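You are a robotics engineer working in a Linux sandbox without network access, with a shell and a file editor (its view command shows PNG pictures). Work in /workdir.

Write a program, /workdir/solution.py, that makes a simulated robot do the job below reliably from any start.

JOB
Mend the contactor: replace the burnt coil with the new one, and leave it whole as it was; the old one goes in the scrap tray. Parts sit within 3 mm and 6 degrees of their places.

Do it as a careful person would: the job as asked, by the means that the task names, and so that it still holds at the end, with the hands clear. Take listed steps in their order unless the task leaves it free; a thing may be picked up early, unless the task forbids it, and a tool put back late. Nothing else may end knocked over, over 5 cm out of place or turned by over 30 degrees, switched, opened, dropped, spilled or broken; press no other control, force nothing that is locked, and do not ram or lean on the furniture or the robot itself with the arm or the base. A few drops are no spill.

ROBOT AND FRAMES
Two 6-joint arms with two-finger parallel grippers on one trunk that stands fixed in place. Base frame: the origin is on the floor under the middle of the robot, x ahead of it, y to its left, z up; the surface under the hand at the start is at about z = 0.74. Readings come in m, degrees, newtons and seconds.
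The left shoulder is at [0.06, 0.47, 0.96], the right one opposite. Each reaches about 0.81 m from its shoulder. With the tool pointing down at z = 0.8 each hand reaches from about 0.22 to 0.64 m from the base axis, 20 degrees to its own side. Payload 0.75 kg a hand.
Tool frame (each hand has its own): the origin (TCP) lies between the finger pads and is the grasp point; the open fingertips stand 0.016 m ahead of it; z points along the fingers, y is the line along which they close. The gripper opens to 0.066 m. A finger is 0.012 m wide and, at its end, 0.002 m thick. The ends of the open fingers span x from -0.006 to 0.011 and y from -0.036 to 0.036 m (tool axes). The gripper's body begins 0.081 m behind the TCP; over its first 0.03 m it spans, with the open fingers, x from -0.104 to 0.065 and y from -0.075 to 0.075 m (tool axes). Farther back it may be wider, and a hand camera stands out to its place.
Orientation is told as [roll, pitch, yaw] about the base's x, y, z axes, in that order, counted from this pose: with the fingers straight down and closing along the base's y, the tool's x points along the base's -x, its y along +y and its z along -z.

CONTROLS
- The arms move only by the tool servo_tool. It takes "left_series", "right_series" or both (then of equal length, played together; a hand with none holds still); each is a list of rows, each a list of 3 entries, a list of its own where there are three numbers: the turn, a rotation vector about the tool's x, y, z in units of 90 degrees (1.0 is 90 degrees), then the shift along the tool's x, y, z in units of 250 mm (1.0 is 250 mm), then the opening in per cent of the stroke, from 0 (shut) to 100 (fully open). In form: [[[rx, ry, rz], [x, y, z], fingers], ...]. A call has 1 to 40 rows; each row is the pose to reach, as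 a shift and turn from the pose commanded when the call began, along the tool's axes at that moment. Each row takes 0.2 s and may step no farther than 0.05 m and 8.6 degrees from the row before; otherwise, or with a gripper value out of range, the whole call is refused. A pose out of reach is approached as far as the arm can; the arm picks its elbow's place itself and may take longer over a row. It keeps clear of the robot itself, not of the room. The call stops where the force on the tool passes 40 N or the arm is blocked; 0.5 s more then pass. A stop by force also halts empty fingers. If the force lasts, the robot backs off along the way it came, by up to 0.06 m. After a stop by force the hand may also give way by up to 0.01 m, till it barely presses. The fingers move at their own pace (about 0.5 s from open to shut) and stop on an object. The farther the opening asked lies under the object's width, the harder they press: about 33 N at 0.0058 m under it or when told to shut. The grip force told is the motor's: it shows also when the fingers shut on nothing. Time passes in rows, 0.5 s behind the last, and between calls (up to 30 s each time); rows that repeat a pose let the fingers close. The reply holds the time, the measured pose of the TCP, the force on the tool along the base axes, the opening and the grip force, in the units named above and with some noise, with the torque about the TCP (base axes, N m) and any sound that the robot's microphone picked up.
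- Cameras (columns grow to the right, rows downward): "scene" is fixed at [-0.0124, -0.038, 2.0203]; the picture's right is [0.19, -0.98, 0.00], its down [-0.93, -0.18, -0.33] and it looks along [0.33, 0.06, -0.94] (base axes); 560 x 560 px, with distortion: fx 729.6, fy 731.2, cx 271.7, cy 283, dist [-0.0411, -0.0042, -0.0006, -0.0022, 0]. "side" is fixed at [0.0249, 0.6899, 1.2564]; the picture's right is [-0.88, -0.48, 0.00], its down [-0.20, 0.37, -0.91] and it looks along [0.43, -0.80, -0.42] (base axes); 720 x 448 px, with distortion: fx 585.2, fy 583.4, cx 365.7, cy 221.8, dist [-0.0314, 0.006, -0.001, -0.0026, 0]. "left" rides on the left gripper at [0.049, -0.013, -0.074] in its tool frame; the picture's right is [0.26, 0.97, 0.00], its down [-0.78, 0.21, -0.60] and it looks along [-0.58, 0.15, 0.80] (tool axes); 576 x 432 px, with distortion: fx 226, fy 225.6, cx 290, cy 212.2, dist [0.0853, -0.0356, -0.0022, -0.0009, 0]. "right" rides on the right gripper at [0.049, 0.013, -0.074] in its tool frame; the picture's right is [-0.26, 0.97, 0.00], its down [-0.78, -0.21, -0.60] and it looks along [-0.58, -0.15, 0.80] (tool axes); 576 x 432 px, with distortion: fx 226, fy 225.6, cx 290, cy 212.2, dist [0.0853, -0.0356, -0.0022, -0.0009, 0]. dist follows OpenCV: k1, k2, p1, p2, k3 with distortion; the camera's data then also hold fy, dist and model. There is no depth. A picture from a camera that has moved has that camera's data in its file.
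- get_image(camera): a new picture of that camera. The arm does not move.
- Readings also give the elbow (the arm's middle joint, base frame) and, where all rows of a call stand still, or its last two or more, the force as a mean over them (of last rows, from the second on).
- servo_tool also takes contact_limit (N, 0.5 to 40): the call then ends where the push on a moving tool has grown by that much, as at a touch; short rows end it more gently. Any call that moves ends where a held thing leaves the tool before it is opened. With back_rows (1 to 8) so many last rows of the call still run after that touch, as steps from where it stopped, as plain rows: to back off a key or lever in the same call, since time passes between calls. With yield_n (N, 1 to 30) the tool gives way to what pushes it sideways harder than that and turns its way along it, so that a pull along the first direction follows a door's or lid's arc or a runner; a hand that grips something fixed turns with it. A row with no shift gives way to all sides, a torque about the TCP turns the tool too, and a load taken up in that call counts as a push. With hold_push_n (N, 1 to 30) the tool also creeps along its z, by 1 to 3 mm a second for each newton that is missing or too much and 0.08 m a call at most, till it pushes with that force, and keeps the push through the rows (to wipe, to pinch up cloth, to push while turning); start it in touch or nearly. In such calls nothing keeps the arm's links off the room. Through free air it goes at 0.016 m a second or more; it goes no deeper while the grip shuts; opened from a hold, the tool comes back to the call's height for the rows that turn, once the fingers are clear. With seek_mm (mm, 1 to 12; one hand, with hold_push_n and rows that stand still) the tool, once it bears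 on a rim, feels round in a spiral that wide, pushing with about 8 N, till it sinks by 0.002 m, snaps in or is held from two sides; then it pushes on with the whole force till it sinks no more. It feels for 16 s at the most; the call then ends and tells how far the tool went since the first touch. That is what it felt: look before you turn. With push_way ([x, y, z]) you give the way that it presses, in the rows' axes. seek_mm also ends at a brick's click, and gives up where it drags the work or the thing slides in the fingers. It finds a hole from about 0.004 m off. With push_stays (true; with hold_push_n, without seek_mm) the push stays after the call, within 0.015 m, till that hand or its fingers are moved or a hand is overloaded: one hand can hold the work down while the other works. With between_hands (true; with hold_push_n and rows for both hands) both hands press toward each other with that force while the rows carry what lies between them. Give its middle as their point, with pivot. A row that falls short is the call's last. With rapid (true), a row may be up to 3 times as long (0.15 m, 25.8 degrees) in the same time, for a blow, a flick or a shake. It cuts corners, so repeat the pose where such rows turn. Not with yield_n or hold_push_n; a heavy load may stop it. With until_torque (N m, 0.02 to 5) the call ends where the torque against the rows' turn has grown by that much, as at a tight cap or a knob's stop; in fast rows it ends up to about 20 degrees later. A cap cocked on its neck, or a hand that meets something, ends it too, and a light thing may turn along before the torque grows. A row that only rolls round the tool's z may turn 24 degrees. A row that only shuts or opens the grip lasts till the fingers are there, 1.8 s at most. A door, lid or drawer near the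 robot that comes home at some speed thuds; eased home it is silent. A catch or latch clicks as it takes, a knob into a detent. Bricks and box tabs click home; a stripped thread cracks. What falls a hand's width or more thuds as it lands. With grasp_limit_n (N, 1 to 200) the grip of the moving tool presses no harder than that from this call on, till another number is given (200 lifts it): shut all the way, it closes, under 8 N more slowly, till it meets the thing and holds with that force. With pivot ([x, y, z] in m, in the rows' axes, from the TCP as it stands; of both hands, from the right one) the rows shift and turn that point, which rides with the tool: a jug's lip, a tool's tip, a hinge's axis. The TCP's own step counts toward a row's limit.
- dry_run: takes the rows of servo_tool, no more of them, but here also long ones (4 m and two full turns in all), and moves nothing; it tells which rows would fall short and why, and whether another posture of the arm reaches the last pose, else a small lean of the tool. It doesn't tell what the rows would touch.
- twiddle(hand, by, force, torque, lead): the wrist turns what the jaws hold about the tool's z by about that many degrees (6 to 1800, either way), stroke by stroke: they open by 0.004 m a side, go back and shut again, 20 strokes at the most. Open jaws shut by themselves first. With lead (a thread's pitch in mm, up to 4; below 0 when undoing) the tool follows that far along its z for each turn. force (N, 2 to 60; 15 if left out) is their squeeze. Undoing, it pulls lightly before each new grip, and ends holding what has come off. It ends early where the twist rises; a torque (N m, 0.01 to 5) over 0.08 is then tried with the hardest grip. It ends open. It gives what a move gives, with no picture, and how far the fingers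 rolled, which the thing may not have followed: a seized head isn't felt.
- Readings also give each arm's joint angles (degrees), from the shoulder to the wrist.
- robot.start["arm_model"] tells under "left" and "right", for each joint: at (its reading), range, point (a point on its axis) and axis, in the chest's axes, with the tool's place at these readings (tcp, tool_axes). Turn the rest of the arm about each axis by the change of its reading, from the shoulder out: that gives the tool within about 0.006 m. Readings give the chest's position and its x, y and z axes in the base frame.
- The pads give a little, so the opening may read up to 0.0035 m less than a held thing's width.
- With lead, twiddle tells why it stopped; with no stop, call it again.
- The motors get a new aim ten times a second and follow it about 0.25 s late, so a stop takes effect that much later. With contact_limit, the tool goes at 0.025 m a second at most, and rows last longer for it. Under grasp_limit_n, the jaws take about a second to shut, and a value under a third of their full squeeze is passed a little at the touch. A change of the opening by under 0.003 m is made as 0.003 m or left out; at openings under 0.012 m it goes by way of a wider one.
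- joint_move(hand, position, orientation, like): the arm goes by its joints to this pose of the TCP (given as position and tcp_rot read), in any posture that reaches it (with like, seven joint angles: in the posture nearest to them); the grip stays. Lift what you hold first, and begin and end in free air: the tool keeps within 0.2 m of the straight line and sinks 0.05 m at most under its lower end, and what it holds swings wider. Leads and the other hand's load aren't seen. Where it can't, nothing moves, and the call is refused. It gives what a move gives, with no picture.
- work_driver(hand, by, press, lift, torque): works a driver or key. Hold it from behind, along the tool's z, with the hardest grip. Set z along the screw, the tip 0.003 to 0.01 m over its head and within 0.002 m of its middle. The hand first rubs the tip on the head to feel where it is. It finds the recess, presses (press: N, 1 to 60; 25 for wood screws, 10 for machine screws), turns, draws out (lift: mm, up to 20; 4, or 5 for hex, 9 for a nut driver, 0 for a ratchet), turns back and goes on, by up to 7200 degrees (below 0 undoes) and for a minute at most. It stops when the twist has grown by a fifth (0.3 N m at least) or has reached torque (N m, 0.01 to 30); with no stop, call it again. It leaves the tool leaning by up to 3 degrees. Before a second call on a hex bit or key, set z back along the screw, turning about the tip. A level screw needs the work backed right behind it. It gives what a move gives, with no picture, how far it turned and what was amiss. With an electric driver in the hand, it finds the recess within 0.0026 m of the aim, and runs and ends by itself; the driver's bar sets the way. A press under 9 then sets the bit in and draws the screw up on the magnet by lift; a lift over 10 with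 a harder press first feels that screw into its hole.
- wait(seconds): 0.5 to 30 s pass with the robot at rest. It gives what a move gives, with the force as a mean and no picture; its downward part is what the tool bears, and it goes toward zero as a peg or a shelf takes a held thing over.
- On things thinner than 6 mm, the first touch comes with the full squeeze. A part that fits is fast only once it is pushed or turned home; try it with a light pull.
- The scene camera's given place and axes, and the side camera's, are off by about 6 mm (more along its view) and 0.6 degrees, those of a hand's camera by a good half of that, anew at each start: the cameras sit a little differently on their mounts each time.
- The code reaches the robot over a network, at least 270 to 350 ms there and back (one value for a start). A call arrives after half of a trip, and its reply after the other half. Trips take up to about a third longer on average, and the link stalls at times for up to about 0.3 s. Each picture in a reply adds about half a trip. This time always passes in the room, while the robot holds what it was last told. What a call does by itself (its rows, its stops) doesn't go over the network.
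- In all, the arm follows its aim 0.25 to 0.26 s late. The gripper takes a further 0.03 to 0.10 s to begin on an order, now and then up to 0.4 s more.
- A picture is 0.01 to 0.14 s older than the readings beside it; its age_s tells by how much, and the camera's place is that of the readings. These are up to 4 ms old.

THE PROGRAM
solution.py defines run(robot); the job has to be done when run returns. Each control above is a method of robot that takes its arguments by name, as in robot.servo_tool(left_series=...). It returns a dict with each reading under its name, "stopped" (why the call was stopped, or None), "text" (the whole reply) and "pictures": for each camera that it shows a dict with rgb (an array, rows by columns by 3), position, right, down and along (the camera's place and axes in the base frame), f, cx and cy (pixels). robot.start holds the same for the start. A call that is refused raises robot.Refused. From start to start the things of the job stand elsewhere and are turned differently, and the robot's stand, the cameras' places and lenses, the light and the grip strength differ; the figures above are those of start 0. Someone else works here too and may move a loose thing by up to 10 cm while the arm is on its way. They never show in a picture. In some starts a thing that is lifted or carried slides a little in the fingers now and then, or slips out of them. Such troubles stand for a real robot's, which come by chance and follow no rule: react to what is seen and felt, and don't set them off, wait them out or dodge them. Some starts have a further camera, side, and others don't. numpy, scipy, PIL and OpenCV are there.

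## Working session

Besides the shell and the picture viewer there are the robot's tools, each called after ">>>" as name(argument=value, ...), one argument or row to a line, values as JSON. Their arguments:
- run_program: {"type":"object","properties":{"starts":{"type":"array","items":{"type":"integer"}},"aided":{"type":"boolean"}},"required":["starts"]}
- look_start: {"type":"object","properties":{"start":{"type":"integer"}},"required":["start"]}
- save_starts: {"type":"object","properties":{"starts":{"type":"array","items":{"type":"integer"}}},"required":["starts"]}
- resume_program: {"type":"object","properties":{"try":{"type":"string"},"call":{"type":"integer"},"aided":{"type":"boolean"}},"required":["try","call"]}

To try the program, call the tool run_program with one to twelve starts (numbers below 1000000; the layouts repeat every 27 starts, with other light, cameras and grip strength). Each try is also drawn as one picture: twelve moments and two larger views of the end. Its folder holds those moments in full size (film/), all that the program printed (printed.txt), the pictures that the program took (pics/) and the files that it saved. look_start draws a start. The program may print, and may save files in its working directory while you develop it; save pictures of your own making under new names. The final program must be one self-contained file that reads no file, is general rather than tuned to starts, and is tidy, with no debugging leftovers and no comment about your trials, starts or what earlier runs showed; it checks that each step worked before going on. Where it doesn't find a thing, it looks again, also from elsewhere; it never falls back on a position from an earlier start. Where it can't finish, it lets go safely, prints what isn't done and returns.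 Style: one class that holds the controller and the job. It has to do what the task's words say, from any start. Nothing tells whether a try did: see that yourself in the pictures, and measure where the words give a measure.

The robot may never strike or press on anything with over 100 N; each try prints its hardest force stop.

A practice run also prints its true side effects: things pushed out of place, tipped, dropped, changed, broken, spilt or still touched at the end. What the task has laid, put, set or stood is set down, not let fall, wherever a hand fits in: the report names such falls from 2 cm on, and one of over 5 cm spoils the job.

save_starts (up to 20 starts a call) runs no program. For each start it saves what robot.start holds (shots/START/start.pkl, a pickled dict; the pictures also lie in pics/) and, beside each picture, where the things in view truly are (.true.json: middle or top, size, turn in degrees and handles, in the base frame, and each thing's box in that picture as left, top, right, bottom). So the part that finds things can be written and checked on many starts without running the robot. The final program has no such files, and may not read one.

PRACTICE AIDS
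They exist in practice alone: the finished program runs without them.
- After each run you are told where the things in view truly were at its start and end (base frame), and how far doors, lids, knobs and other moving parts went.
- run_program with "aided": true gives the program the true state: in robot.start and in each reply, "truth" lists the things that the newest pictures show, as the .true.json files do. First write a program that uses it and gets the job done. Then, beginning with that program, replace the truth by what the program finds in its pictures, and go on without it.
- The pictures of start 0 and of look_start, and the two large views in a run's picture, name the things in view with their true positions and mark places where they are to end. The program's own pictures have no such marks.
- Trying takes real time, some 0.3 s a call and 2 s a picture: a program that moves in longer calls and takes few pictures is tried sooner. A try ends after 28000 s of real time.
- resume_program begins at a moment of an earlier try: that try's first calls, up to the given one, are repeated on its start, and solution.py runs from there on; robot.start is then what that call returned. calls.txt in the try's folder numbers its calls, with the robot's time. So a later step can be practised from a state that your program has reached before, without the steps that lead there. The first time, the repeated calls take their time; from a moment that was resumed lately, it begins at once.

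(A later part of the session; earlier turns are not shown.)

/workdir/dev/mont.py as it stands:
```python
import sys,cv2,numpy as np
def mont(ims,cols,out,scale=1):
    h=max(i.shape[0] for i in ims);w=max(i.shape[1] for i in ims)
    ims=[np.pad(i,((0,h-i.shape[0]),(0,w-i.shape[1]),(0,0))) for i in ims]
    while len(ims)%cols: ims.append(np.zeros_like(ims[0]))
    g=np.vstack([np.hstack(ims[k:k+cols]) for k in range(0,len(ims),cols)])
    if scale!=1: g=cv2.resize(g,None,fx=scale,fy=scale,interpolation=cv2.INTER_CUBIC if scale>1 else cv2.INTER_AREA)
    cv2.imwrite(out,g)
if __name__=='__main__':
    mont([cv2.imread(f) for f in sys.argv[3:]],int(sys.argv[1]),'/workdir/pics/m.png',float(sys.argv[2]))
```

```bash
cd /workdir && cat src/d_job.py
```

```text
# ---------------------------------------------------------------- the job

STEPS = (("cover", "aside"), ("carrier", "aside"), ("armature", "aside"), ("burnt coil", "tray"),
         ("new coil", "seat"), ("armature", "seat"), ("carrier", "seat"), ("cover", "seat"))
# How far the command must lead each joint to keep it turning down (first row) or up (second row).
FRICTION = np.array([[-0.16, -1.8, -0.25, -0.2, -0.55, -0.3], [0.16, 0.5, 0.8, 0.2, 0.1, 0.3]]) * DEG
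SMALLEST_TURN = np.array([0.02, 0.03, 0.07, 0.08, 0.08, 0.15]) * DEG
GOOD_FIT = 0.5


class Mender:
    """Drives both arms through the job. A step that goes wrong raises RuntimeError and is redone."""

    def __init__(self, robot):
        self.robot, self.reading = robot, robot.start
        self.arms = [self.new_arm(side) for side in ("left", "right")]
        self.things = {}
        self.mat = np.zeros(MAP_SHAPE, bool)
        self.backdrop = np.full(MAP_SHAPE, TABLE + 0.1, np.float32)

    def new_arm(self, side):
        start = self.robot.start
        model = start["arm_model"][side]
        chain = np.array([model["point"][1], model["point"][3], model["point"][5], model["tcp"]])
        return SimpleNamespace(
            side=side, lengths=norm(np.diff(chain, axis=0)),
            shoulder=start["chest position"] + chain[0] @ np.array(start["chest axes"]),
            lead=np.zeros(6), friction=FRICTION.copy(), way=np.zeros(6), parked=False,
            skew=np.eye(4), offset=np.zeros(3), fixed_at=None, mount=None, mount_score=-1.0,
            opening=STROKE, holds=None, grip=None)

    # ------------------------------------------------------------ moving

    def read_pose(self, arm):
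        turned = Rotation.from_euler("xyz", self.reading[arm.side + "_tcp_rot"], degrees=True)
        return pose(turned.as_rotvec(), self.reading[arm.side + "_position"]) @ turn("y", np.pi)

    def width(self, arm):
        return self.reading[arm.side + "_grip_width"]

    def tool(self, arm):
        """The tool's true pose: the reading, corrected by what the camera last saw."""
        read = self.read_pose(arm)
        true = arm.skew @ read
        true[:3, 3] = read[:3, 3] + arm.offset
        return true

    def set_tool(self, arm, true):
        read = self.read_pose(arm)
        arm.skew, arm.offset = pose(rotvec_of(true @ inverse(read))), true[:3, 3] - read[:3, 3]
        arm.fixed_at = joints_for(arm, read)

    def joints(self, arm, tools):
        """The joint angles at which the tool truly has these poses."""
        read = inverse(arm.skew) @ tools
        read[..., :3, 3] = tools[..., :3, 3] - arm.offset
        return joints_for(arm, read)

    def command(self, arm, angles):
        """Send the motors through these joint angles, in rows that servo_tool accepts."""
        path = [joints_for(arm, self.read_pose(arm)) + arm.lead]
        for aim in angles:
            a, b = tool_for(arm, np.array([path[-1], aim]))
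            rows = int(max(norm(b[:3, 3] - a[:3, 3]) / 0.04, angle_between(a, b) / (7 * DEG))) + 1
            path += list(np.linspace(path[-1], aim, rows + 1)[1:])
        tools = tool_for(arm, np.array(path))
        for first in range(0, len(path) - 1, 40):
            steps = inverse(tools[first]) @ tools[first + 1:first + 41]
            rows = [[(rotvec_of(step) / (np.pi / 2)).tolist(), (step[:3, 3] / 0.25).tolist(),
                     float(100 * arm.opening / STROKE)] for step in steps]
            self.reading = self.robot.servo_tool(**{arm.side + "_series": rows})
            arm.parked = False
            if self.reading["stopped"]:
                arm.lead, arm.way = np.zeros(6), np.zeros(6)
                arm.friction += FRICTION.mean(0) - arm.friction.mean(0)
                self.check_hold(arm)
                raise RuntimeError(self.reading["stopped"])
        arm.lead = wrapped(path[-1] - joints_for(arm, self.read_pose(arm)))
        self.check_hold(arm)

    def check_hold(self, arm):
        if arm.holds and self.width(arm) < width_in(arm.holds, inverse(arm.grip)) - 8 * MM:
            name, arm.holds = arm.holds, None
            raise RuntimeError(f"the {name} left the fingers")

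    def follow(self, arm, tools, free=True):
        """Move through true poses, leading each joint by its friction, which free moves measure."""
        start = joints_for(arm, self.read_pose(arm))
        there, aim, way, since = start.copy(), start + arm.lead, np.zeros(6), start.copy()
        aims = []
        for angles in self.joints(arm, tools):
            turning = np.sign(angles - there) * (np.abs(angles - there) > SMALLEST_TURN)
            since = np.where((turning != 0) & (turning != way), there, since)
            way = np.where(turning != 0, turning, way)
            there = np.where(turning != 0, angles, there)
            aim = np.where(turning != 0, angles + np.where(turning > 0, *arm.friction[::-1]), aim)
            aims.append(aim)
        self.command(arm, aims)
        if free:
            reached = joints_for(arm, self.read_pose(arm))
            for j in np.flatnonzero(way):
                side = int(way[j] > 0)
                surplus = arm.lead[j] - arm.friction[side, j]
                stuck = (reached[j] - since[j]) * way[j] < SMALLEST_TURN[j]
                drifted = not stuck and (way[j] * arm.way[j] >= 0 or abs(there[j] - since[j]) > 3 * DEG)
                arm.friction[slice(None) if drifted else side, j] += surplus * (1.0 if stuck else 0.7)
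                way[j] = arm.way[j] if stuck else way[j]
            middle, slack = arm.friction.mean(0), np.diff(arm.friction, axis=0)[0]
            slack = np.clip(slack, *np.outer([0.3, 2.2], FRICTION[1] - FRICTION[0]))
            arm.friction = middle + np.outer([-0.5, 0.5], slack)
        arm.way = np.where(way != 0, way, arm.way)

    def glide(self, arm, goal, stride=10 * MM, free=True):
        self.follow(arm, line_between(self.tool(arm), goal, stride), free)

    def settle(self, arm, goal, tolerance, tries=5):
        """Glide to the goal and creep up on it until the tool is within tolerance sideways."""
        for attempt in range(tries):
            tool = self.tool(arm)
            miss = tool[:3, 3] - goal[:3, 3]
            level = abs(miss[2]) < 1.2 * MM + tolerance
            if level and norm(miss[:2]) < tolerance and angle_between(tool, goal) < tolerance / 0.06:
                return
            self.glide(arm, raised(goal, min(miss[2], 0)) if level and attempt else goal)

    def descend(self, arm, goal, stride):
        """Go straight down to the goal in short steps; True if something bears the tool up."""
        height = self.tool(arm)[2, 3] - goal[2, 3]
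        levels = np.linspace(height, 0, int(max(height, 0) / stride) + 2)
        for last, level in zip(levels, levels[1:]):
            before = self.tool(arm)[2, 3]
            self.glide(arm, raised(goal, level), 4 * MM, free=False)
            after = self.tool(arm)[2, 3]
            if after - goal[2, 3] - level > 2.2 * MM and before - after < 0.6 * (last - level):
                return True
        return False

    def relax(self, arm):
        """Stop pressing: aim each joint where it stands."""
        self.command(arm, [joints_for(arm, self.read_pose(arm)) + arm.friction.mean(0)])
        arm.way = np.zeros(6)

    def set_fingers(self, arm, opening):
        arm.opening = min(opening, STROKE)
        self.command(arm, [joints_for(arm, self.read_pose(arm)) + arm.lead] * 2)

    def ground(self, without=None, wide=False):
        """Heights of everything on the table, with a margin that is narrow round the contactor."""
        ground = self.backdrop
        for name, at in self.things.items():
            if name != without:
                margin = 14 if wide else 2 if name == "base" or self.is_seated(name) else 6
                ground = np.maximum(ground, widened(heights_of(name, at), margin * MM))
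        return ground

    def travel(self, arm, goal):
        """Go up, across and down to the goal, or as low over it as is safe."""
        points = hand_points(self.width(arm))
        margin = 18 * MM if arm.fixed_at is not None else 35 * MM
        if arm.holds:
            points, margin = np.vstack([points, apply(arm.grip, BODIES[arm.holds].points[::3])]), 14 * MM
        start = self.tool(arm)
        ends = self.joints(arm, np.array([start, goal]))
        count = int(max(norm(goal[:3, 3] - start[:3, 3]) / 0.025, np.abs(ends[1] - ends[0]).max() / (6 * DEG)))
        part = np.linspace(0, 1, count + 2)[:, None]
        read = tool_for(arm, ends[0] + part * (ends[1] - ends[0]))
        tools = arm.skew @ read
        tools[:, :3, 3] = read[:, :3, 3] + arm.offset
        lift = margin - clearance(self.ground(wide=True), tools, points)
        end = raised(goal, max(lift[-1], 0))
        tools = raised(tools, np.maximum((tools[:, 2, 3] + lift).max() - tools[:, 2, 3], 0))
        self.follow(arm, np.concatenate([line_between(start, tools[0], 12 * MM), tools[1:],
                                         line_between(tools[-1], end, 15 * MM)]))

    def park(self, arm):
        if not arm.parked:
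            self.travel(arm, shift([*arm.shoulder[:2] + [0.27, 0], TABLE + 0.24]) @ turn("y", np.pi))
            arm.parked = True

    # ------------------------------------------------------------ looking

    def picture(self, camera):
        return self.robot.get_image(camera=camera)["pictures"][camera]

    def calibrate(self, arm, picture):
        """Find where the camera sits on the hand from the outline of the open fingers."""
        view = view_of(picture)
        view.camera = inverse(self.read_pose(arm)) @ view.camera
        found = best_match(view, [lambda change: finger_edges(view, self.width(arm), change)],
                           spread(view.camera, (0.3, 0.3, 0.3), (2, 2, 4.5)), 24)
        if found.score > arm.mount_score:
            arm.mount, arm.mount_score = inverse(found.correction) @ view.camera, found.score

    def hand_view(self, arm):
        picture = self.picture(arm.side)
        if arm.mount_score < 0.95 and self.width(arm) > 60 * MM:
            self.calibrate(arm, picture)
        tool = self.tool(arm)
        view = view_of(picture, tool @ arm.mount)
        for shape in (FINGER_BLADE, FINGER_KNUCKLE):
            for finger in both_fingers(shape, self.width(arm)):
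                fill_hull(view.free, project(view, apply(tool, finger)), 0)
        view.free = cv2.erode(view.free, np.ones((7, 7), np.uint8))
        return view

    def doubt(self, arm):
        """How unsure the tool's pose is; that grows with the way gone since the camera fixed it."""
        tilt, place = 3.0, 11.0
        if arm.fixed_at is not None:
            gone = np.abs(joints_for(arm, self.read_pose(arm)) - arm.fixed_at).sum() / DEG
            tilt, place = min(0.5 + 0.025 * gone, 2.5), min(1.2 + 0.07 * gone, 7.0)
        return spread(shift(self.tool(arm)[:3, 3]), [tilt] * 3, [place, place, min(place, 6)])

    def others(self, *names):
        """The poses of all things but these, with what the hands hold."""
        held = {arm.holds: self.tool(arm) @ arm.grip for arm in self.arms if arm.holds}
        return {name: at for name, at in {**self.things, **held}.items() if name not in names}

    def refix(self, arm, view, correction):
        self.set_tool(arm, correction @ self.tool(arm))
        view.camera = correction @ view.camera

    def see_base(self, arm, view):
        """Fix the tool's pose by the contactor, which stands still."""
        whole = {name: at for name, at in self.things.items() if name == "base" or self.is_seated(name)}
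        twists = self.doubt(arm)
        for scale, tries in ((1, 24), (2, 60)):
            found = fit(view, [whole], self.others(*whole), twists * scale, tries)
            if found and found.score > GOOD_FIT:
                self.refix(arm, view, inverse(found.correction))
                return
        raise RuntimeError("the contactor is not where it was expected")

    def see_loose(self, arm, view, name):
        """Look for a thing that lies on the table near its known place, and level the tool by it."""
        at = self.things[name]
        twists = np.vstack([self.doubt(arm), spread(shift(middle_of(name, at)), (0.2, 0.2, 4), (4, 4, 0.2))])
        found = fit(view, [{name: at}], self.others(name), twists, 30)
        if not found or found.score < GOOD_FIT:
            del self.things[name]
            raise RuntimeError(f"the {name} is not where it was expected")
        seen, tool = found.poses[name], self.tool(arm)
        up = at[:3, :3].T @ UP
        correction = about(tool[:3, 3], np.cross(seen[:3, :3] @ up, UP))
        gap = middle_of(name, at) - middle_of(name, correction @ seen)
        correction = shift(gap if arm.fixed_at is None and norm(gap) < 35 * MM else gap * UP) @ correction
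        self.refix(arm, view, correction)
        self.things[name] = correction @ seen

    def see_grip(self, arm, view):
        """Measure how the held part sits between the fingers."""
        name, tool = arm.holds, self.tool(arm)
        for scale, tries in ((1, 12), (3, 60)):
            twists = spread(tool @ shift([0, 0, 10 * MM]), (0.6, 2.5 * scale, 0.6), (2 * scale, 0.6, 2 * scale))
            found = fit(view, [{name: tool @ arm.grip}], self.others(name), twists, tries)
            if found and found.score > GOOD_FIT:
                arm.grip = inverse(tool) @ found.poses[name]
                return
        raise RuntimeError(f"the {name} can't be made out in the hand")

    def see_seated(self, arm, view, name):
        """Measure where a part lies in or on the contactor."""
        at = self.things[name]
        found = fit(view, [{name: at}], self.others(name), spread(at, (1.5, 1.5, 1), (1, 1, 1.5)), 12)
        if not found or found.score < GOOD_FIT - 0.1:
            del self.things[name]
            raise RuntimeError(f"the {name} can't be made out in the contactor")
        self.things[name] = found.poses[name]

    def search(self, view, name, doubt):
        """Look all over a view for a thing; it is noted and True is returned if it is there."""
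        shape, others, fits = BODIES[name], self.others(name), []
        yaws = turn("z", np.arange(0, 360 / shape.symmetry, 15) * DEG)
        for place in sightings(view, name, others, 3):
            guesses = [{name: shift(place) @ yaw} for yaw in yaws]
            if name == "base":
                guesses = [dict(guess, cover=raised(guess[name], BODIES["cover"].seat)) for guess in guesses]
            twists = np.vstack([doubt, spread(shift(place), (0.1, 0.1, 5), (9, 9, 0.5))])
            fits.append(fit(view, guesses, others, twists, 1))
        found = max(filter(None, fits), key=lambda found: found.evidence, default=None)
        if not found or found.score < GOOD_FIT - 0.1:
            return False
        at = found.poses[name]
        self.things[name] = shift([at[0, 3], at[1, 3], TABLE]) @ turn("z", np.arctan2(at[1, 0], at[0, 0]))
        return True

    def scene_view(self):
        for arm in self.arms:
            self.park(arm)
        return view_of(self.picture("scene"))

    def find(self, name):
        if not self.search(self.scene_view(), name, np.zeros((0, 6))):
            raise RuntimeError(f"the {name} was not found")

    def survey(self):
        """Find the things, the free mat, and what rises behind it."""
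        for arm in self.arms:
            self.calibrate(arm, self.robot.start["pictures"][arm.side])
        view = self.scene_view()
        for name in ("base", "tray", "new coil"):
            if not self.search(view, name, np.zeros((0, 6))):
                self.find(name)
            if name == "base":
                self.things.update({part: self.seat_of(part) for part, _ in STEPS[:4]})
        on_mat = (colour_map(view) == "mat") | silhouette(view, self.things, 4)
        mat = sample(on_mat.astype(np.uint8), project(view, MAP_POINTS))
        mat = cv2.morphologyEx(mat, cv2.MORPH_CLOSE, np.ones((7, 7), np.uint8))
        regions = cv2.connectedComponents(mat)[1]
        self.mat = regions == look_up(regions, self.things["base"][:3, 3])
        behind = MAP_POINTS[..., 0] > self.things["base"][0, 3]
        rise = 2 * distance_from(self.mat)
        self.backdrop = (TABLE + np.minimum(rise, np.where(behind, 0.15, 0.015))).astype(np.float32)

    # ------------------------------------------------------------ planning

    def seat_of(self, name):
        return raised(self.things["base"], BODIES[name].seat)

    def is_seated(self, name):
        distance, angle = misfit(name, self.things[name], self.seat_of(name))
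        return name != "base" and distance < 2.4 * MM and angle < 4 * DEG

    def is_at(self, name, where):
        if where == "seat":
            return self.is_seated(name)
        holder = self.things["tray" if where == "tray" else "base"]
        spot = np.abs(apply(inverse(holder), apply(self.things[name], hull_of(name))))
        if where == "tray":
            return spot[:, :2].max() < 53 * MM and spot[:, 2].min() < TRAY_FLOOR + 4 * MM
        return (spot.mean(0)[:2] > BODIES["base"].half[:2]).any()

    def free_spots(self, name, yaws):
        """Poses for a part on the free mat, and a cost for those with little room round them."""
        room = distance_from(~self.mat | (self.ground(name) > TABLE + MM))
        places = MAP_POINTS[::10, ::10][room[::10, ::10] > 40 * MM]
        spots = (shift(places)[:, None] @ yaws).reshape(-1, 4, 4)
        gap = look_up(room, apply(spots, BODIES[name].points[::12])).min(1)
        near = norm(spots[:, :2, 3] - self.things["base"][:2, 3])
        cost = (np.maximum(55 * MM - gap, 0) / (20 * MM)) ** 2 + 3 * near
        return spots[gap > 18 * MM], cost[gap > 18 * MM]

    def goals(self, name, where):
        """Poses in which a part may end up, with their costs."""
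        if where == "aside":
            spots, costs = self.free_spots(name, pose(rotvec_of(self.things["base"]))[None])
            return spots, costs + 10 * np.maximum(0.14 - np.abs(spots[:, 1, 3]), 0)  # leaves the middle free
        if where == "tray":
            yaws = turn("z", np.arange(0, 360, 15) * DEG)
            return raised(self.things["tray"], TRAY_FLOOR) @ yaws, np.zeros(len(yaws))
        likes = self.seat_of(name) @ turn("z", np.arange(BODIES[name].symmetry) * np.pi)
        return likes[[np.argmin(angle_between(self.things[name], likes))]], np.zeros(1)

    def efforts(self, arm, name, places, grasps):
        """The cost of each grasp (columns) on the part at each place (rows); infinite if it fails."""
        tools = places[:, None] @ grasps
        span = norm(tools[..., :3, 3] - arm.offset - arm.lengths[2] * tools[..., :3, 2] - arm.shoulder)
        lean = np.arccos(np.clip(-tools[..., 2, 2], -1, 1))
        able = (span < 0.57) & (span > 0.27) & (lean < 56 * DEG) & (np.abs(tools[..., 2, 1]) < 0.4)
        cost, tools = np.full(able.shape, np.inf), tools[able]
        if able.any():
            angles, points = self.joints(arm, tools) / DEG, hand_points(STROKE)
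            limited = (angles[:, 1] > -13) | (angles[:, 4] > 116) | (angles[:, 4] < 20) | (np.abs(angles[:, 5]) > 160)
            blocked = clearance(self.ground(name), tools, points) < 0.5 * MM
            tight = clearance(self.ground(name, wide=True), tools, points) < 0
            cost[able] = np.where(limited | blocked, np.inf, (lean[able] / (25 * DEG)) ** 2 + tight
                                  + (np.maximum(span[able] - 0.51, 0) / 0.025) ** 3 + (angles[:, 5] / 180) ** 2)
        return cost

    def plan(self, name, where):
        """The arm, grasp and goal of the next move, and whether that goal is only a stop on the way."""
        start, (goals, goal_costs) = self.things[name][None], self.goals(name, where)
        grasps = grasps_of(name)
        grasps = grasps[np.minimum((start @ grasps)[:, 2, 2], grasps[:, 2, 2]) < -0.5]
        picks = [self.efforts(arm, name, start, grasps) for arm in self.arms]
        drops = [self.efforts(arm, name, goals, grasps) + goal_costs[:, None] for arm in self.arms]
        costs, ends, final = np.add(picks, drops), goals, True
        if not costs.size or costs.min() > 7:
            spots, spot_costs = self.free_spots(name, turn("z", np.arange(0, 360, 20) * DEG))
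            keep = np.argsort(spot_costs + 20 * np.abs(spots[:, 1, 3]))[:1200]
            stops = np.array([self.efforts(arm, name, spots[keep], grasps) for arm in self.arms])
            onward = (stops + np.min(drops, 1, initial=np.inf)[:, None]).min((0, 2)) + spot_costs[keep] + 3
            detours = picks + stops + onward[:, None]
            if detours.min(initial=np.inf) < costs.min(initial=np.inf):
                costs, ends, final = detours, spots[keep], False
        if not np.isfinite(costs).any():
            raise RuntimeError(f"there is no way to move the {name}")
        side, end, grasp = np.unravel_index(costs.argmin(), costs.shape)
        return self.arms[side], grasps[grasp], ends[end], final

    # ------------------------------------------------------------ handling

    def see(self, arm, name):
        view = self.hand_view(arm)
        if self.is_seated(name):
            self.see_base(arm, view)
        else:
            self.see_loose(arm, view, name)

    def pick(self, arm, name, grasp):
        planned = self.things[name]
        self.travel(arm, raised(planned @ grasp @ shift([0, 0, -30 * MM]), 30 * MM))
        self.see(arm, name)
        distance, angle = misfit(name, self.things[name], planned)
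        if distance > 20 * MM or angle > 12 * DEG:
            raise RuntimeError(f"the {name} has moved")
        for _ in range(3):
            at = self.things[name]
            top = apply(at, hull_of(name))[:, 2].max()
            depth = top - apply(at @ grasp, hand_points(STROKE))[:, 2].min()
            self.settle(arm, raised(at @ grasp, depth + 7 * MM), 1.5 * MM)
            self.see(arm, name)
            if norm((self.things[name] @ grasp - self.tool(arm))[:2, 3]) < 4 * MM:
                break
        goal = self.things[name] @ grasp
        if self.descend(arm, raised(goal, 3 * MM), 8 * MM):
            raise RuntimeError(f"the fingers met something beside the {name}")
        self.settle(arm, goal, 0.7 * MM)
        self.set_fingers(arm, 0)
        if abs(self.width(arm) - width_in(name, grasp) + MM) > 3.5 * MM:
            raise RuntimeError(f"the fingers missed the {name}")
        arm.holds, arm.grip = name, inverse(self.tool(arm)) @ self.things.pop(name)

    def release(self, arm):
        """Let go of a part that rests on something, and rise to where the camera sees it."""
        self.relax(arm)
        name, arm.holds = arm.holds, None
        self.things[name] = self.tool(arm) @ arm.grip
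        self.set_fingers(arm, self.width(arm) + 11 * MM)
        self.glide(arm, raised(self.tool(arm), 38 * MM))
        self.set_fingers(arm, STROKE)

    def set_down(self, arm, goal, in_tray):
        name = arm.holds
        self.travel(arm, goal @ inverse(arm.grip))
        view = self.hand_view(arm)
        self.see_grip(arm, view)
        if in_tray:
            before = self.things["tray"]
            self.see_loose(arm, view, "tray")
            goal = self.things["tray"] @ inverse(before) @ goal
        tool = goal @ inverse(arm.grip)
        self.settle(arm, raised(tool, 8 * MM), 2 * MM)
        if not self.descend(arm, raised(tool, -20 * MM), 3.5 * MM):
            raise RuntimeError(f"nothing bears the {name}")
        self.release(arm)
        self.things[name] = goal
        self.see_loose(arm, self.hand_view(arm), name)

    def line_up(self, arm, seat):
        """Bring the held part just over its guides, looking and correcting until it is true."""
        name, shape = arm.holds, BODIES[arm.holds]
        foot, rim = hull_of(name)[::2], self.things["base"][2, 3] + shape.rim
        for _ in range(9):
            view = self.hand_view(arm)
            self.see_grip(arm, view)
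            self.see_base(arm, view)
            at = self.tool(arm) @ arm.grip
            miss = apply(inverse(seat) @ at, foot) - foot
            gap = apply(at, foot)[:, 2].min() - rim
            if np.abs(miss[:, :2]).max() < 0.55 * MM and np.ptp(miss[:, 2]) < 1.5 * MM and gap < 6 * MM:
                return
            height = np.clip(gap / 2, 3 * MM, 8 * MM) + rim - seat[2, 3]
            self.settle(arm, raised(seat, height) @ inverse(arm.grip), (0.3 if gap < 10 * MM else 1) * MM)

    def insert(self, arm, seat):
        name, shape = arm.holds, BODIES[arm.holds]
        self.travel(arm, seat @ inverse(arm.grip))
        for _ in range(6):
            self.line_up(arm, seat)
            tool = seat @ inverse(arm.grip)
            self.descend(arm, raised(tool, -4 * MM), 4.5 * MM)
            if self.tool(arm)[2, 3] - tool[2, 3] < 2.5 * MM:
                self.release(arm)
                view = self.hand_view(arm)
                self.see_base(arm, view)
                self.see_seated(arm, view, name)
                return
            self.relax(arm)
            self.glide(arm, raised(tool, shape.rim - shape.seat + 12 * MM), 6 * MM)
        raise RuntimeError(f"the {name} does not go in")

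    def recover(self):
        """Get the hands empty and clear after a step that went wrong."""
        for arm in self.arms:
            if arm.holds:
                name = arm.holds
                self.things[name] = self.tool(arm) @ arm.grip
                spots, costs = self.goals(name, "aside")
                costs = costs + self.efforts(arm, name, spots, inverse(arm.grip)[None])[:, 0]
                del self.things[name]
                self.set_down(arm, spots[costs.argmin()], False)
            elif not arm.parked:
                self.set_fingers(arm, STROKE)
                self.glide(arm, raised(self.tool(arm), 30 * MM))

    def bring(self, name, where):
        """Move a part to its seat, to the tray or aside; True once it is seen to be there."""
        for _ in range(8):
            try:
                for thing in (name, "tray")[:1 + (where == "tray")]:
                    if thing not in self.things:
                        self.find(thing)
                if self.is_at(name, where):
                    return True
                arm, grasp, goal, final = self.plan(name, where)
                self.park(self.arms[arm is self.arms[0]])
                self.pick(arm, name, grasp)
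                if final and where == "seat":
                    self.insert(arm, goal)
                else:
                    self.set_down(arm, goal, final and where == "tray")
            except RuntimeError as trouble:
                print(f"Moving the {name}: {trouble}.")
                self.recover()
        return False

    def mend(self):
        self.survey()
        for index, (name, where) in enumerate(STEPS):
            if not self.bring(name, where):
                print("Not done:", ", ".join(f"{name} to {where}" for name, where in STEPS[index:]))
                break
        for arm in self.arms:
            self.park(arm)


def run(robot):
    Mender(robot).mend()
```

```bash
cd /workdir && cat dev/hook.py && cat dev/v1.py dev/v2.py && grep -v "mv t" runs/008_*/printed.txt | cut -c1-170 | head -150; ls runs/008_start4
```

```text
# ================================================================= development hooks
import pickle, time, traceback, sys
np.set_printoptions(suppress=True, precision=2, linewidth=200)
VERBOSE = 1
_fit = fit
_state = dict(n=0, robot=None)
def _t(): return _state['m'].reading['time']
def fit(view, guesses, fixed, twists, tries):
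    f = _fit(view, guesses, fixed, twists, tries)
    _state['fits'].append(dict(pic=_state['n'] - 1, camera=view.camera.copy(), guesses=guesses, fixed=fixed, twists=twists, tries=tries, free=np.packbits(view.free), found=f and dict(poses=f.poses, score=f.score)))
    if f:
        n = list(f.poses)[0]; g = guesses[f.index][n]
        print(f'   fit p{_state["n"]-1} {list(f.poses)} s={f.score:.2f} n={f.size:.0f} u={f.surprise:.1f} d={(middle_of(n, f.poses[n]) - middle_of(n, g)) * 1000} r={rotvec_of(f.correction) / DEG}')
    else: print('   fit none', list(guesses[0]))
    return f
class Proxy:
    def __init__(s, robot): s.r = robot; s.start = robot.start; s.Refused = robot.Refused; s.log = []
    def __getattr__(s, name):
        def call(**kw):
            o = getattr(s.r, name)(**kw)
            if name == 'get_image':
                _state['n'] += 1
                q = dict(o); q['pictures'] = {k: dict(p, rgb=cv2.imencode('.png', p['rgb'])[1]) for k, p in o['pictures'].items()}
                s.log.append((name, kw, q))
                if 'truth' in o: s.truth = o['truth']
            else: s.log.append((name, kw, o))
            return o
        return call
class Dev(Mender):
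    def follow(s, arm, tools, free=True):
        q0 = joints_for(arm, s.read_pose(arm)); f0 = arm.friction.copy(); l0 = arm.lead.copy(); w0 = arm.way.copy()
        try: Mender.follow(s, arm, tools, free)
        finally:
            q1 = joints_for(arm, s.read_pose(arm)); qg = s.joints(arm, tools[-1]); e = (s.tool(arm) - tools[-1])[:3, 3] * 1000
            _state['moves'].append(dict(q0=q0, q1=q1, qg=qg, f0=f0, l0=l0, l1=arm.lead.copy(), w0=w0, free=free, n=len(tools), e=e, F=s.reading[arm.side + '_wrist_force'], by=sys._getframe(2).f_code.co_name))
            if VERBOSE > 1: print(f'     mv t={_t():.0f} n={len(tools)} z={(s.tool(arm)[2,3]-TABLE)*1000:.1f} e={e} want={(qg-q0)/DEG} miss={(q1-qg)/DEG} F={s.reading[arm.side+"_wrist_force"]}')
    def calibrate(s, arm, picture):
        Mender.calibrate(s, arm, picture)
        if VERBOSE > 1: print('   mount', arm.side, round(arm.mount_score, 2), arm.mount[:3, 3] * 1000)
    def plan(s, name, where):
        arm, g, goal, final = r = Mender.plan(s, name, where)
        a, b = s.things[name] @ g, goal @ g
        d = lambda t: f'{t[:3,3]*1000} lean {np.arcsin(t[2,0])/-DEG:.0f} span {norm(t[:3,3]-arm.lengths[2]*t[:3,2]-arm.shoulder):.3f} roll {s.joints(arm,t)[5]/DEG:.0f}'
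        print(f't={_t():.0f} PLAN {name}->{where} {arm.side} final={final} from {d(a)} to {d(b)}')
        return r
    def set_fingers(s, arm, o):
        Mender.set_fingers(s, arm, o)
        if o == 0: print(f'  t={_t():.0f} grip {s.width(arm)*1000:.1f} F={s.reading[arm.side+"_wrist_force"]} skew={rotvec_of(arm.skew)/DEG} off={arm.offset*1000}')
    def line_up(s, arm, seat, *a):
        Mender.line_up(s, arm, seat, *a); m = inverse(seat) @ s.tool(arm) @ arm.grip
        print(f'  t={_t():.0f} lined up {m[:3,3]*1000} {rotvec_of(m)/DEG}')
    def descend(s, arm, goal, *a):
        r = Mender.descend(s, arm, goal, *a)
        print(f'  t={_t():.0f} descend touch={r} e={(s.tool(arm)-goal)[:3,3]*1000} F={s.reading[arm.side+"_wrist_force"]}')
        return r
    def see_seated(s, arm, view, name):
        Mender.see_seated(s, arm, view, name); m = inverse(s.seat_of(name)) @ s.things[name]
        print(f'  t={_t():.0f} SEATED? {name} {m[:3,3]*1000} {rotvec_of(m)/DEG}')
def run(robot):
    p = Proxy(robot); _state.update(n=0, fits=[], moves=[]); m = _state['m'] = Dev(p)
    try: m.mend()
    except Exception: print(traceback.format_exc())
    print('END t', _t(), 'calls', len(p.log), 'pics', _state['n'], 'cpu', round(time.process_time()))
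    if not hasattr(robot, 'offline'): pickle.dump(dict(start=robot.start, log=p.log, fits=_state['fits'], moves=_state['moves']), open('record.pkl', 'wb'))
import sys,pickle,json,glob,time
exec(open('/workdir/src/a_geometry.py').read()+open('/workdir/src/b_vision.py').read())
sys.path.insert(0,'/workdir/dev')
from mont import mont
np.set_printoptions(suppress=True,precision=2,linewidth=170)
def drawfit(view,moving,fixed,im=None,s=2,rgb=None,col=(0,255,255)):
    if im is None:
        im=cv2.resize((np.clip((view.tone**2-8)/255,0,1)**.7*255).astype(np.uint8)[...,::-1],None,fx=s,fy=s,interpolation=cv2.INTER_CUBIC)
    e=outline(view,moving,fixed)
    for u,c in zip(e.pixels,e.crease): cv2.circle(im,tuple(np.round(((u+.5)*s-.5)*16).astype(int).tolist()),10,(255,255,0) if c else col,-1,cv2.LINE_AA,4)
    return im
if __name__=='__main__':
    for n,b in BODIES.items(): print(n,len(b.low),len(b.points),b.half)
    ims=[]
    for s in range(27):
        st=pickle.load(open(f'/workdir/shots/{s}/start.pkl','rb'));th={}
        for f in glob.glob(f'/workdir/shots/{s}/pics/*.true.json'):
            for t in json.load(open(f))['things']:
                if 'centre' in t: th[t['name']]=t
        v=view_of(st['pictures']['scene']);things={};t0=time.time();out=f'{s:2d}'
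        for name,tn in(('base','arc cover'),('tray','scrap tray'),('new coil','new coil')):
            fits=[]
            for p in sightings(v,name,things,3):
                gs=[{name:shift(p)@turn('z',a*DEG)} for a in range(0,360//BODIES[name].symmetry,15)]
                if name=='base':
                    for g in gs: g['cover']=raised(g['base'],.052)
                f=fit(v,gs,things,spread(shift(p),(.1,.1,5),(9,9,.5)),1)
                if f: fits.append(f)
            if not fits: out+=' | none';continue
            f=max(fits,key=lambda f:f.evidence);at=f.poses[name]
            t=th.get(tn);e=(at[:2,3]-t['centre'][:2])*1000 if t else np.zeros(2)
            dy=(np.degrees(rotvec_of(at)[2])-(t['yaw']+90 if t else 0));per=360/BODIES[name].symmetry;dy=(dy+per/2)%per-per/2
            out+=f' | {f.score:.2f} {f.size:4.0f} {e[0]:5.0f} {e[1]:5.0f} {dy:5.1f}'
            if f.score>.5: things.update(f.poses)
        print(out,round(time.time()-t0,1))
        cm=colour_map(v);im=np.zeros(cm.shape+(3,),np.uint8)
        for k,c in COLOURS.items(): im[cm==k]=c[::-1]
        ims.append(cv2.resize(im,(320,320),interpolation=cv2.INTER_AREA))
    mont(ims,6,'/workdir/pics/m.png')
exec(open('/workdir/dev/v1.py').read().split("if __name__")[0])
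def tool_of(r,h): return pose(Rotation.from_euler('xyz',r[h+'_tcp_rot'],degrees=True).as_rotvec(),r[h+'_position'])@turn('y',np.pi)
def load(run,i): return pickle.load(open(glob.glob(f'/workdir/runs/{run}*/snap_{i:03d}*')[0],'rb'))
   mount left 0.99 [ 46.88 -12.45 -74.7 ]
   mount right 0.88 [ 45.41  11.92 -75.83]
   fit p0 ['base', 'cover'] s=0.72 n=403 u=1.2 d=[10.4   0.34 -0.03] r=[ 0.01 -0.01  0.12]
   fit p0 ['base', 'cover'] s=0.35 n=412 u=2.0 d=[17.84 -1.31  0.02] r=[-0.    0.   -1.98]
   fit p0 ['base', 'cover'] s=0.14 n=386 u=1.2 d=[ 1.45 10.48  0.01] r=[0.   0.   0.05]
   fit p0 ['tray'] s=0.62 n=222 u=0.9 d=[ 3.98 -7.39  0.01] r=[ 0.   -0.   -0.16]
   fit p0 ['tray'] s=0.17 n=198 u=1.6 d=[ 6.7  12.35  0.01] r=[-0.    0.   -0.83]
   fit p0 ['tray'] s=0.18 n=203 u=2.7 d=[23.63  6.01  0.02] r=[-0.    0.    0.18]
   fit p0 ['new coil'] s=0.76 n=109 u=1.2 d=[9.85 3.48 0.01] r=[ 0.    0.   -1.06]
   fit p0 ['new coil'] s=0.78 n=111 u=2.5 d=[-22.51  -0.97  -0.02] r=[ 0.   -0.   -0.96]
   fit p0 ['new coil'] s=0.74 n=111 u=3.0 d=[ -3.82 -26.81  -0.02] r=[ 0.   -0.   -0.77]
t=8 PLAN cover->aside left final=True from [442.07 119.62 822.15] lean 5 span 0.511 roll 51 to [299.96 201.08 770.15] lean 5 span 0.348 roll 49
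   fit p1 ['base', 'cover', 'carrier', 'armature', 'burnt coil'] s=0.95 n=1097 u=1.2 d=[ 2.92  0.72 -1.82] r=[-0.16  2.44 -1.14]
   fit p2 ['base', 'cover', 'carrier', 'armature', 'burnt coil'] s=0.94 n=1164 u=0.6 d=[ 0.27 -1.15  0.78] r=[-0.29 -0.14 -0.05]
  t=29 descend touch=False e=[-1.32  1.35 -1.21] F=[3.2, -2.1, 5.1]
  t=36 grip 55.0 F=[-1.5, 2.8, 3.5] skew=[ 0.46 -2.29  1.18] off=[-8.05 -0.43  0.94]
   fit p3 ['cover'] s=0.93 n=741 u=0.8 d=[ 0.43 -0.24  0.22] r=[ 0.25  0.17 -0.04]
  t=44 descend touch=True e=[ 0.8   0.15 19.81] F=[0.0, -0.1, 17.8]
   fit p4 ['cover'] s=0.99 n=787 u=0.4 d=[ 1.28  0.19 -0.76] r=[0.92 0.09 0.45]
t=50 PLAN carrier->aside left final=True from [442.11  99.21 816.66] lean 10 span 0.512 roll 55 to [440.   260.66 764.16] lean 10 span 0.418 roll 77
   fit p5 ['base', 'carrier', 'armature', 'burnt coil'] s=0.73 n=1097 u=0.3 d=[ 0.69 -2.02 -0.3 ] r=[-0.4  -0.12 -0.27]
   fit p6 ['base', 'carrier', 'armature', 'burnt coil'] s=0.73 n=1127 u=0.4 d=[-0.54  0.16 -0.37] r=[-0.01  0.14  0.12]
  t=64 descend touch=False e=[ 1.1  -0.08  0.51] F=[1.2, -0.6, 5.4]
  t=71 grip 31.2 F=[8.7, -7.8, -0.8] skew=[-0.05 -2.41  1.34] off=[-8.19  0.72  2.17]
   fit p7 ['carrier'] s=0.59 n=369 u=1.6 d=[-0.14  0.39 -0.62] r=[-3.79 -0.11  0.  ]
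  t=80 descend touch=True e=[ 3.04 -0.67 19.93] F=[6.8, -1.4, 12.9]
   fit p8 ['carrier'] s=0.56 n=382 u=0.5 d=[ 3.18 -1.66 -0.54] r=[ 0.32 -0.33 -0.32]
t=87 PLAN armature->aside left final=True from [442.11  99.21 810.16] lean 10 span 0.511 roll 55 to [360.   300.66 764.16] lean 10 span 0.329 roll 83
   fit p9 ['base', 'armature', 'burnt coil'] s=0.80 n=967 u=0.4 d=[-0.29 -0.2   0.87] r=[-0.82  0.08 -0.11]
   fit p10 ['base', 'armature', 'burnt coil'] s=0.78 n=1042 u=0.4 d=[ 0.44 -0.66 -0.2 ] r=[ 0.02 -0.14  0.08]
  t=101 descend touch=False e=[0.44 0.03 0.25] F=[3.3, -2.8, 5.5]
  t=104 grip 19.5 F=[-7.5, 5.3, 4.5] skew=[ 0.43 -2.03  1.37] off=[-8.34  0.23  2.11]
   fit p11 ['armature'] s=0.80 n=137 u=1.3 d=[ 0.75  0.02 -0.17] r=[-0.71 -0.19 -0.11]
  t=113 descend touch=True e=[ 1.72 -0.96 19.71] F=[-13.1, 5.2, 9.7]
   fit p12 ['armature'] s=0.48 n=253 u=0.9 d=[ 5.13 -2.47 -0.79] r=[ 0.67 -1.51  0.91]
Moving the armature: the armature is not where it was expected.
   fit p13 ['armature'] s=0.92 n=61 u=0.9 d=[1.27 8.37 0.01] r=[-0.    0.   -0.35]
   fit p13 ['armature'] s=0.93 n=61 u=2.3 d=[  2.35 -20.4   -0.02] r=[ 0.    0.   -0.33]
   fit p13 ['armature'] s=0.39 n=62 u=0.1 d=[0.02 0.87 0.  ] r=[ 0.  0. -0.]
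t=128 PLAN burnt coil->tray left final=False from [442.11 102.35 781.77] lean 20 span 0.486 roll 69 to [278.7  -76.42 769.77] lean 20 span 0.521 roll 9
   fit p14 ['base', 'burnt coil'] s=0.73 n=1010 u=0.5 d=[ 0.44 -1.92  1.12] r=[-0.03  0.03 -0.22]
   fit p15 ['base', 'burnt coil'] s=0.76 n=965 u=0.6 d=[-0.68  0.67 -0.53] r=[-0.01  0.13  0.04]
  t=144 descend touch=False e=[ 0.19  0.49 -1.14] F=[-0.3, -0.9, 5.7]
  t=146 grip 47.5 F=[3.0, -0.5, 6.5] skew=[ 0.47 -2.19  1.55] off=[-8.3   1.44  1.53]
   fit p16 ['burnt coil'] s=0.76 n=302 u=2.1 d=[ 0.74 -0.39 -1.44] r=[3.96 1.55 0.03]
  t=156 descend touch=True e=[ 2.18 -0.25 19.39] F=[-8.2, 18.6, 7.9]
   fit p17 ['burnt coil'] s=0.84 n=345 u=0.8 d=[ 3.63  1.88 -1.62] r=[ 1.65 -0.76 -0.1 ]
t=162 PLAN burnt coil->tray right final=True from [283.74 -79.45 770.15] lean 5 span 0.437 roll 45 to [ 444.21 -112.12  774.15] lean 5 span 0.508 roll -2
   mount right 0.9 [ 45.45  12.02 -75.83]
   fit p18 ['burnt coil'] s=0.89 n=314 u=0.9 d=[ 3.   -3.58  0.22] r=[ 0.88 -0.39 -3.46]
   mount right 0.95 [ 45.46  11.94 -75.78]
   fit p19 ['burnt coil'] s=0.84 n=356 u=0.4 d=[ 0.41  0.45 -0.74] r=[ 0.13  0.08 -0.06]
  t=182 descend touch=False e=[0.39 0.11 0.13] F=[0.4, 2.7, 6.1]
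  t=189 grip 45.2 F=[7.5, 12.3, -1.3] skew=[-1.    0.34 -0.  ] off=[-2.49  4.66  0.48]
   fit p20 ['burnt coil'] s=0.67 n=325 u=0.5 d=[-0.51 -0.43  0.27] r=[ 0.12 -0.16  0.15]
   fit p20 ['tray'] s=0.72 n=478 u=1.5 d=[ 9.19 -0.88 -1.04] r=[ 1.97 -0.23 -2.44]
  t=201 descend touch=True e=[-0.49 -0.03 21.58] F=[-6.7, -3.6, 8.6]
   fit p21 ['burnt coil'] s=0.75 n=343 u=1.6 d=[-1.38 -1.34  0.92] r=[-1.08  0.71  0.22]
t=207 PLAN new coil->seat left final=True from [323.83  30.04 769.71] lean -5 span 0.531 roll 4 to [442.11 102.6  781.71] lean -5 span 0.519 roll -129
   fit p22 ['new coil'] s=0.81 n=366 u=0.9 d=[0.07 3.67 4.57] r=[0.01 0.21 0.83]
   fit p23 ['new coil'] s=0.79 n=342 u=0.7 d=[-0.01  0.03 -1.31] r=[-0.19  0.14 -0.11]
  t=228 descend touch=False e=[-1.15  1.04 -3.37] F=[2.8, -2.4, 6.1]
  t=235 grip 47.3 F=[-0.8, 1.5, 6.6] skew=[-0.99 -1.76  1.58] off=[-8.3   1.44 -0.26]
   fit p24 ['new coil'] s=0.83 n=291 u=1.9 d=[-1.06  0.51 -0.05] r=[-0.08 -0.38  0.07]
   fit p24 ['base'] s=0.84 n=425 u=0.7 d=[-0.58  2.69 -2.42] r=[-0.73  0.41  0.32]
   fit p25 ['new coil'] s=0.83 n=289 u=0.3 d=[-0.05  0.06  0.04] r=[ 0.2  -0.12  0.08]
   fit p25 ['base'] s=0.83 n=500 u=0.6 d=[-0.17 -0.31  0.69] r=[0.07 0.09 0.22]
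   fit p26 ['new coil'] s=0.82 n=292 u=0.2 d=[ 0.02 -0.01  0.26] r=[ 0.21 -0.06  0.03]
   fit p26 ['base'] s=0.84 n=540 u=0.6 d=[0.38 0.08 0.16] r=[0.26 0.01 0.03]
   fit p27 ['new coil'] s=0.84 n=289 u=0.2 d=[-0.02  0.02 -0.25] r=[-0.17 -0.04  0.  ]
   fit p27 ['base'] s=0.83 n=502 u=0.9 d=[-0.04  0.2  -1.05] r=[-0.04  0.05  0.03]
  t=257 lined up [ 0.13 -0.26 39.4 ] [-0.12 -0.1   0.08]
  t=271 descend touch=True e=[0.27 0.2  5.69] F=[-10.2, 8.1, 9.9]
   fit p28 ['base', 'new coil'] s=0.84 n=1126 u=0.7 d=[ 0.31 -0.08  0.65] r=[-0.15 -0.07 -0.17]
   fit p28 ['new coil'] s=0.89 n=315 u=0.5 d=[0.42 0.03 0.11] r=[0.   0.58 0.05]
  t=277 SEATED? new coil [ 0.68 -0.24  1.81] [-0.12  0.48  0.13]
t=277 PLAN armature->seat left final=True from [361.5  300.41 764.16] lean 10 span 0.331 roll 83 to [442.11  99.21 810.16] lean 10 span 0.511 roll 55
   fit p29 ['armature'] s=0.41 n=167 u=1.0 d=[ 5.12 -5.58  0.94] r=[ 0.54 -0.54  0.13]
Moving the armature: the armature is not where it was expected.
   fit p30 ['armature'] s=0.91 n=61 u=1.1 d=[ 0.33 10.17  0.01] r=[-0.    0.   -0.36]
   fit p30 ['armature'] s=0.90 n=61 u=2.1 d=[  1.37 -18.77  -0.02] r=[ 0.    0.   -0.33]
   fit p30 ['armature'] s=0.35 n=62 u=0.1 d=[-0.79  0.68  0.  ] r=[0.  0.  0.2]
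t=296 PLAN armature->seat left final=True from [361.39 300.53 764.16] lean 10 span 0.331 roll 83 to [442.11  99.21 810.16] lean 10 span 0.511 roll 55
   fit p31 ['armature'] s=0.49 n=169 u=1.0 d=[ 3.58 -4.63  1.07] r=[ 0.97 -0.03  1.47]
Moving the armature: the armature is not where it was expected.
   fit p32 ['armature'] s=0.91 n=61 u=1.0 d=[ 0.86 -8.7  -0.01] r=[ 0.    0.   -0.68]
   fit p32 ['armature'] s=0.92 n=61 u=2.2 d=[-0.2  20.07  0.02] r=[-0.    0.   -0.62]
   fit p32 ['armature'] s=0.61 n=61 u=1.3 d=[  2.2  -11.07  -0.01] r=[ 0.    0.   -0.22]
t=310 PLAN armature->seat left final=True from [361.5  300.86 764.16] lean 10 span 0.331 roll 84 to [442.11  99.21 810.16] lean 10 span 0.511 roll 55
   fit p33 ['armature'] s=0.45 n=169 u=1.1 d=[ 3.91 -4.99  0.65] r=[0.74 0.4  1.94]
Moving the armature: the armature is not where it was expected.
   fit p34 ['armature'] s=0.91 n=61 u=1.4 d=[ 1.21 12.63  0.01] r=[-0.    0.   -0.28]
   fit p34 ['armature'] s=0.92 n=61 u=1.8 d=[  2.31 -16.12  -0.02] r=[ 0.    0.   -0.32]
   fit p34 ['armature'] s=0.33 n=62 u=0.2 d=[0.46 0.75 0.  ] r=[-0.    0.    1.03]
t=324 PLAN armature->seat left final=True from [361.33 300.29 764.16] lean 10 span 0.331 roll 83 to [442.11  99.21 810.16] lean 10 span 0.511 roll 55
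   fit p35 ['armature'] s=0.42 n=170 u=0.9 d=[ 3.86 -4.9  -0.13] r=[ 0.28 -1.11  0.95]
Moving the armature: the armature is not where it was expected.
   fit p36 ['armature'] s=0.89 n=61 u=1.0 d=[ 0.73 -8.54 -0.01] r=[ 0.   0.  -0.3]
   fit p36 ['armature'] s=0.89 n=61 u=2.2 d=[-0.37 20.14  0.02] r=[-0.    0.   -0.19]
   fit p36 ['armature'] s=0.59 n=61 u=1.3 d=[  1.97 -11.33  -0.01] r=[ 0.    0.   -0.36]
t=338 PLAN armature->seat left final=True from [361.37 301.02 764.16] lean 10 span 0.330 roll 83 to [442.11  99.21 810.16] lean 10 span 0.511 roll 55
   fit p37 ['armature'] s=0.46 n=169 u=1.0 d=[ 4.5  -5.28  0.91] r=[ 0.69 -0.42  1.  ]
Moving the armature: the armature is not where it was expected.
   fit p38 ['armature'] s=0.87 n=61 u=0.9 d=[ 0.71 -8.47 -0.01] r=[ 0.    0.   -0.47]
   fit p38 ['armature'] s=0.87 n=61 u=2.2 d=[-0.43 20.15  0.02] r=[-0.    0.   -0.47]
   fit p38 ['armature'] s=0.58 n=61 u=1.3 d=[  1.9  -11.16  -0.01] r=[ 0.    0.   -0.09]
t=352 PLAN armature->seat left final=True from [361.36 301.09 764.16] lean 10 span 0.330 roll 83 to [442.11  99.21 810.16] lean 10 span 0.511 roll 55
   fit p39 ['armature'] s=0.43 n=228 u=1.0 d=[ 3.66 -5.16  0.35] r=[ 0.64 -1.24  1.84]
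Moving the armature: the armature is not where it was expected.
   fit p40 ['armature'] s=0.92 n=61 u=1.4 d=[ 1.1  12.77  0.01] r=[-0.    0.   -0.43]
   fit p40 ['armature'] s=0.89 n=61 u=1.9 d=[  0.46 -16.96  -0.02] r=[ 0.    0.   -0.38]
   fit p40 ['armature'] s=0.31 n=62 u=0.2 d=[0.12 1.86 0.  ] r=[-0.    0.    0.47]
t=366 PLAN armature->seat left final=True from [361.23 300.43 764.16] lean 10 span 0.331 roll 83 to [442.11  99.21 810.16] lean 10 span 0.511 roll 55
   fit p41 ['armature'] s=0.45 n=171 u=0.9 d=[ 4.37 -4.82  0.31] r=[ 0.43 -1.09  0.42]
Moving the armature: the armature is not where it was expected.
   fit p42 ['armature'] s=0.94 n=61 u=1.4 d=[ 1.18 12.51  0.01] r=[-0.    0.   -0.31]
   fit p42 ['armature'] s=0.94 n=61 u=1.9 d=[  0.53 -17.16  -0.02] r=[ 0.   0.  -0.3]
   fit p42 ['armature'] s=0.36 n=62 u=0.3 d=[0.09 2.23 0.  ] r=[-0.   0.   0.2]
t=381 PLAN armature->seat left final=True from [361.31 300.17 764.16] lean 10 span 0.331 roll 83 to [442.11  99.21 810.16] lean 10 span 0.511 roll 55
   fit p43 ['armature'] s=0.43 n=169 u=1.0 d=[ 4.04 -4.44  0.89] r=[ 0.95 -0.34  1.09]
Moving the armature: the armature is not where it was expected.
Not done: armature to seat, carrier to seat, cover to seat
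END t 394.8 calls 226 pics 44 cpu 36
calls.txt
film
film.png
pics
printed.txt
solution.py
```

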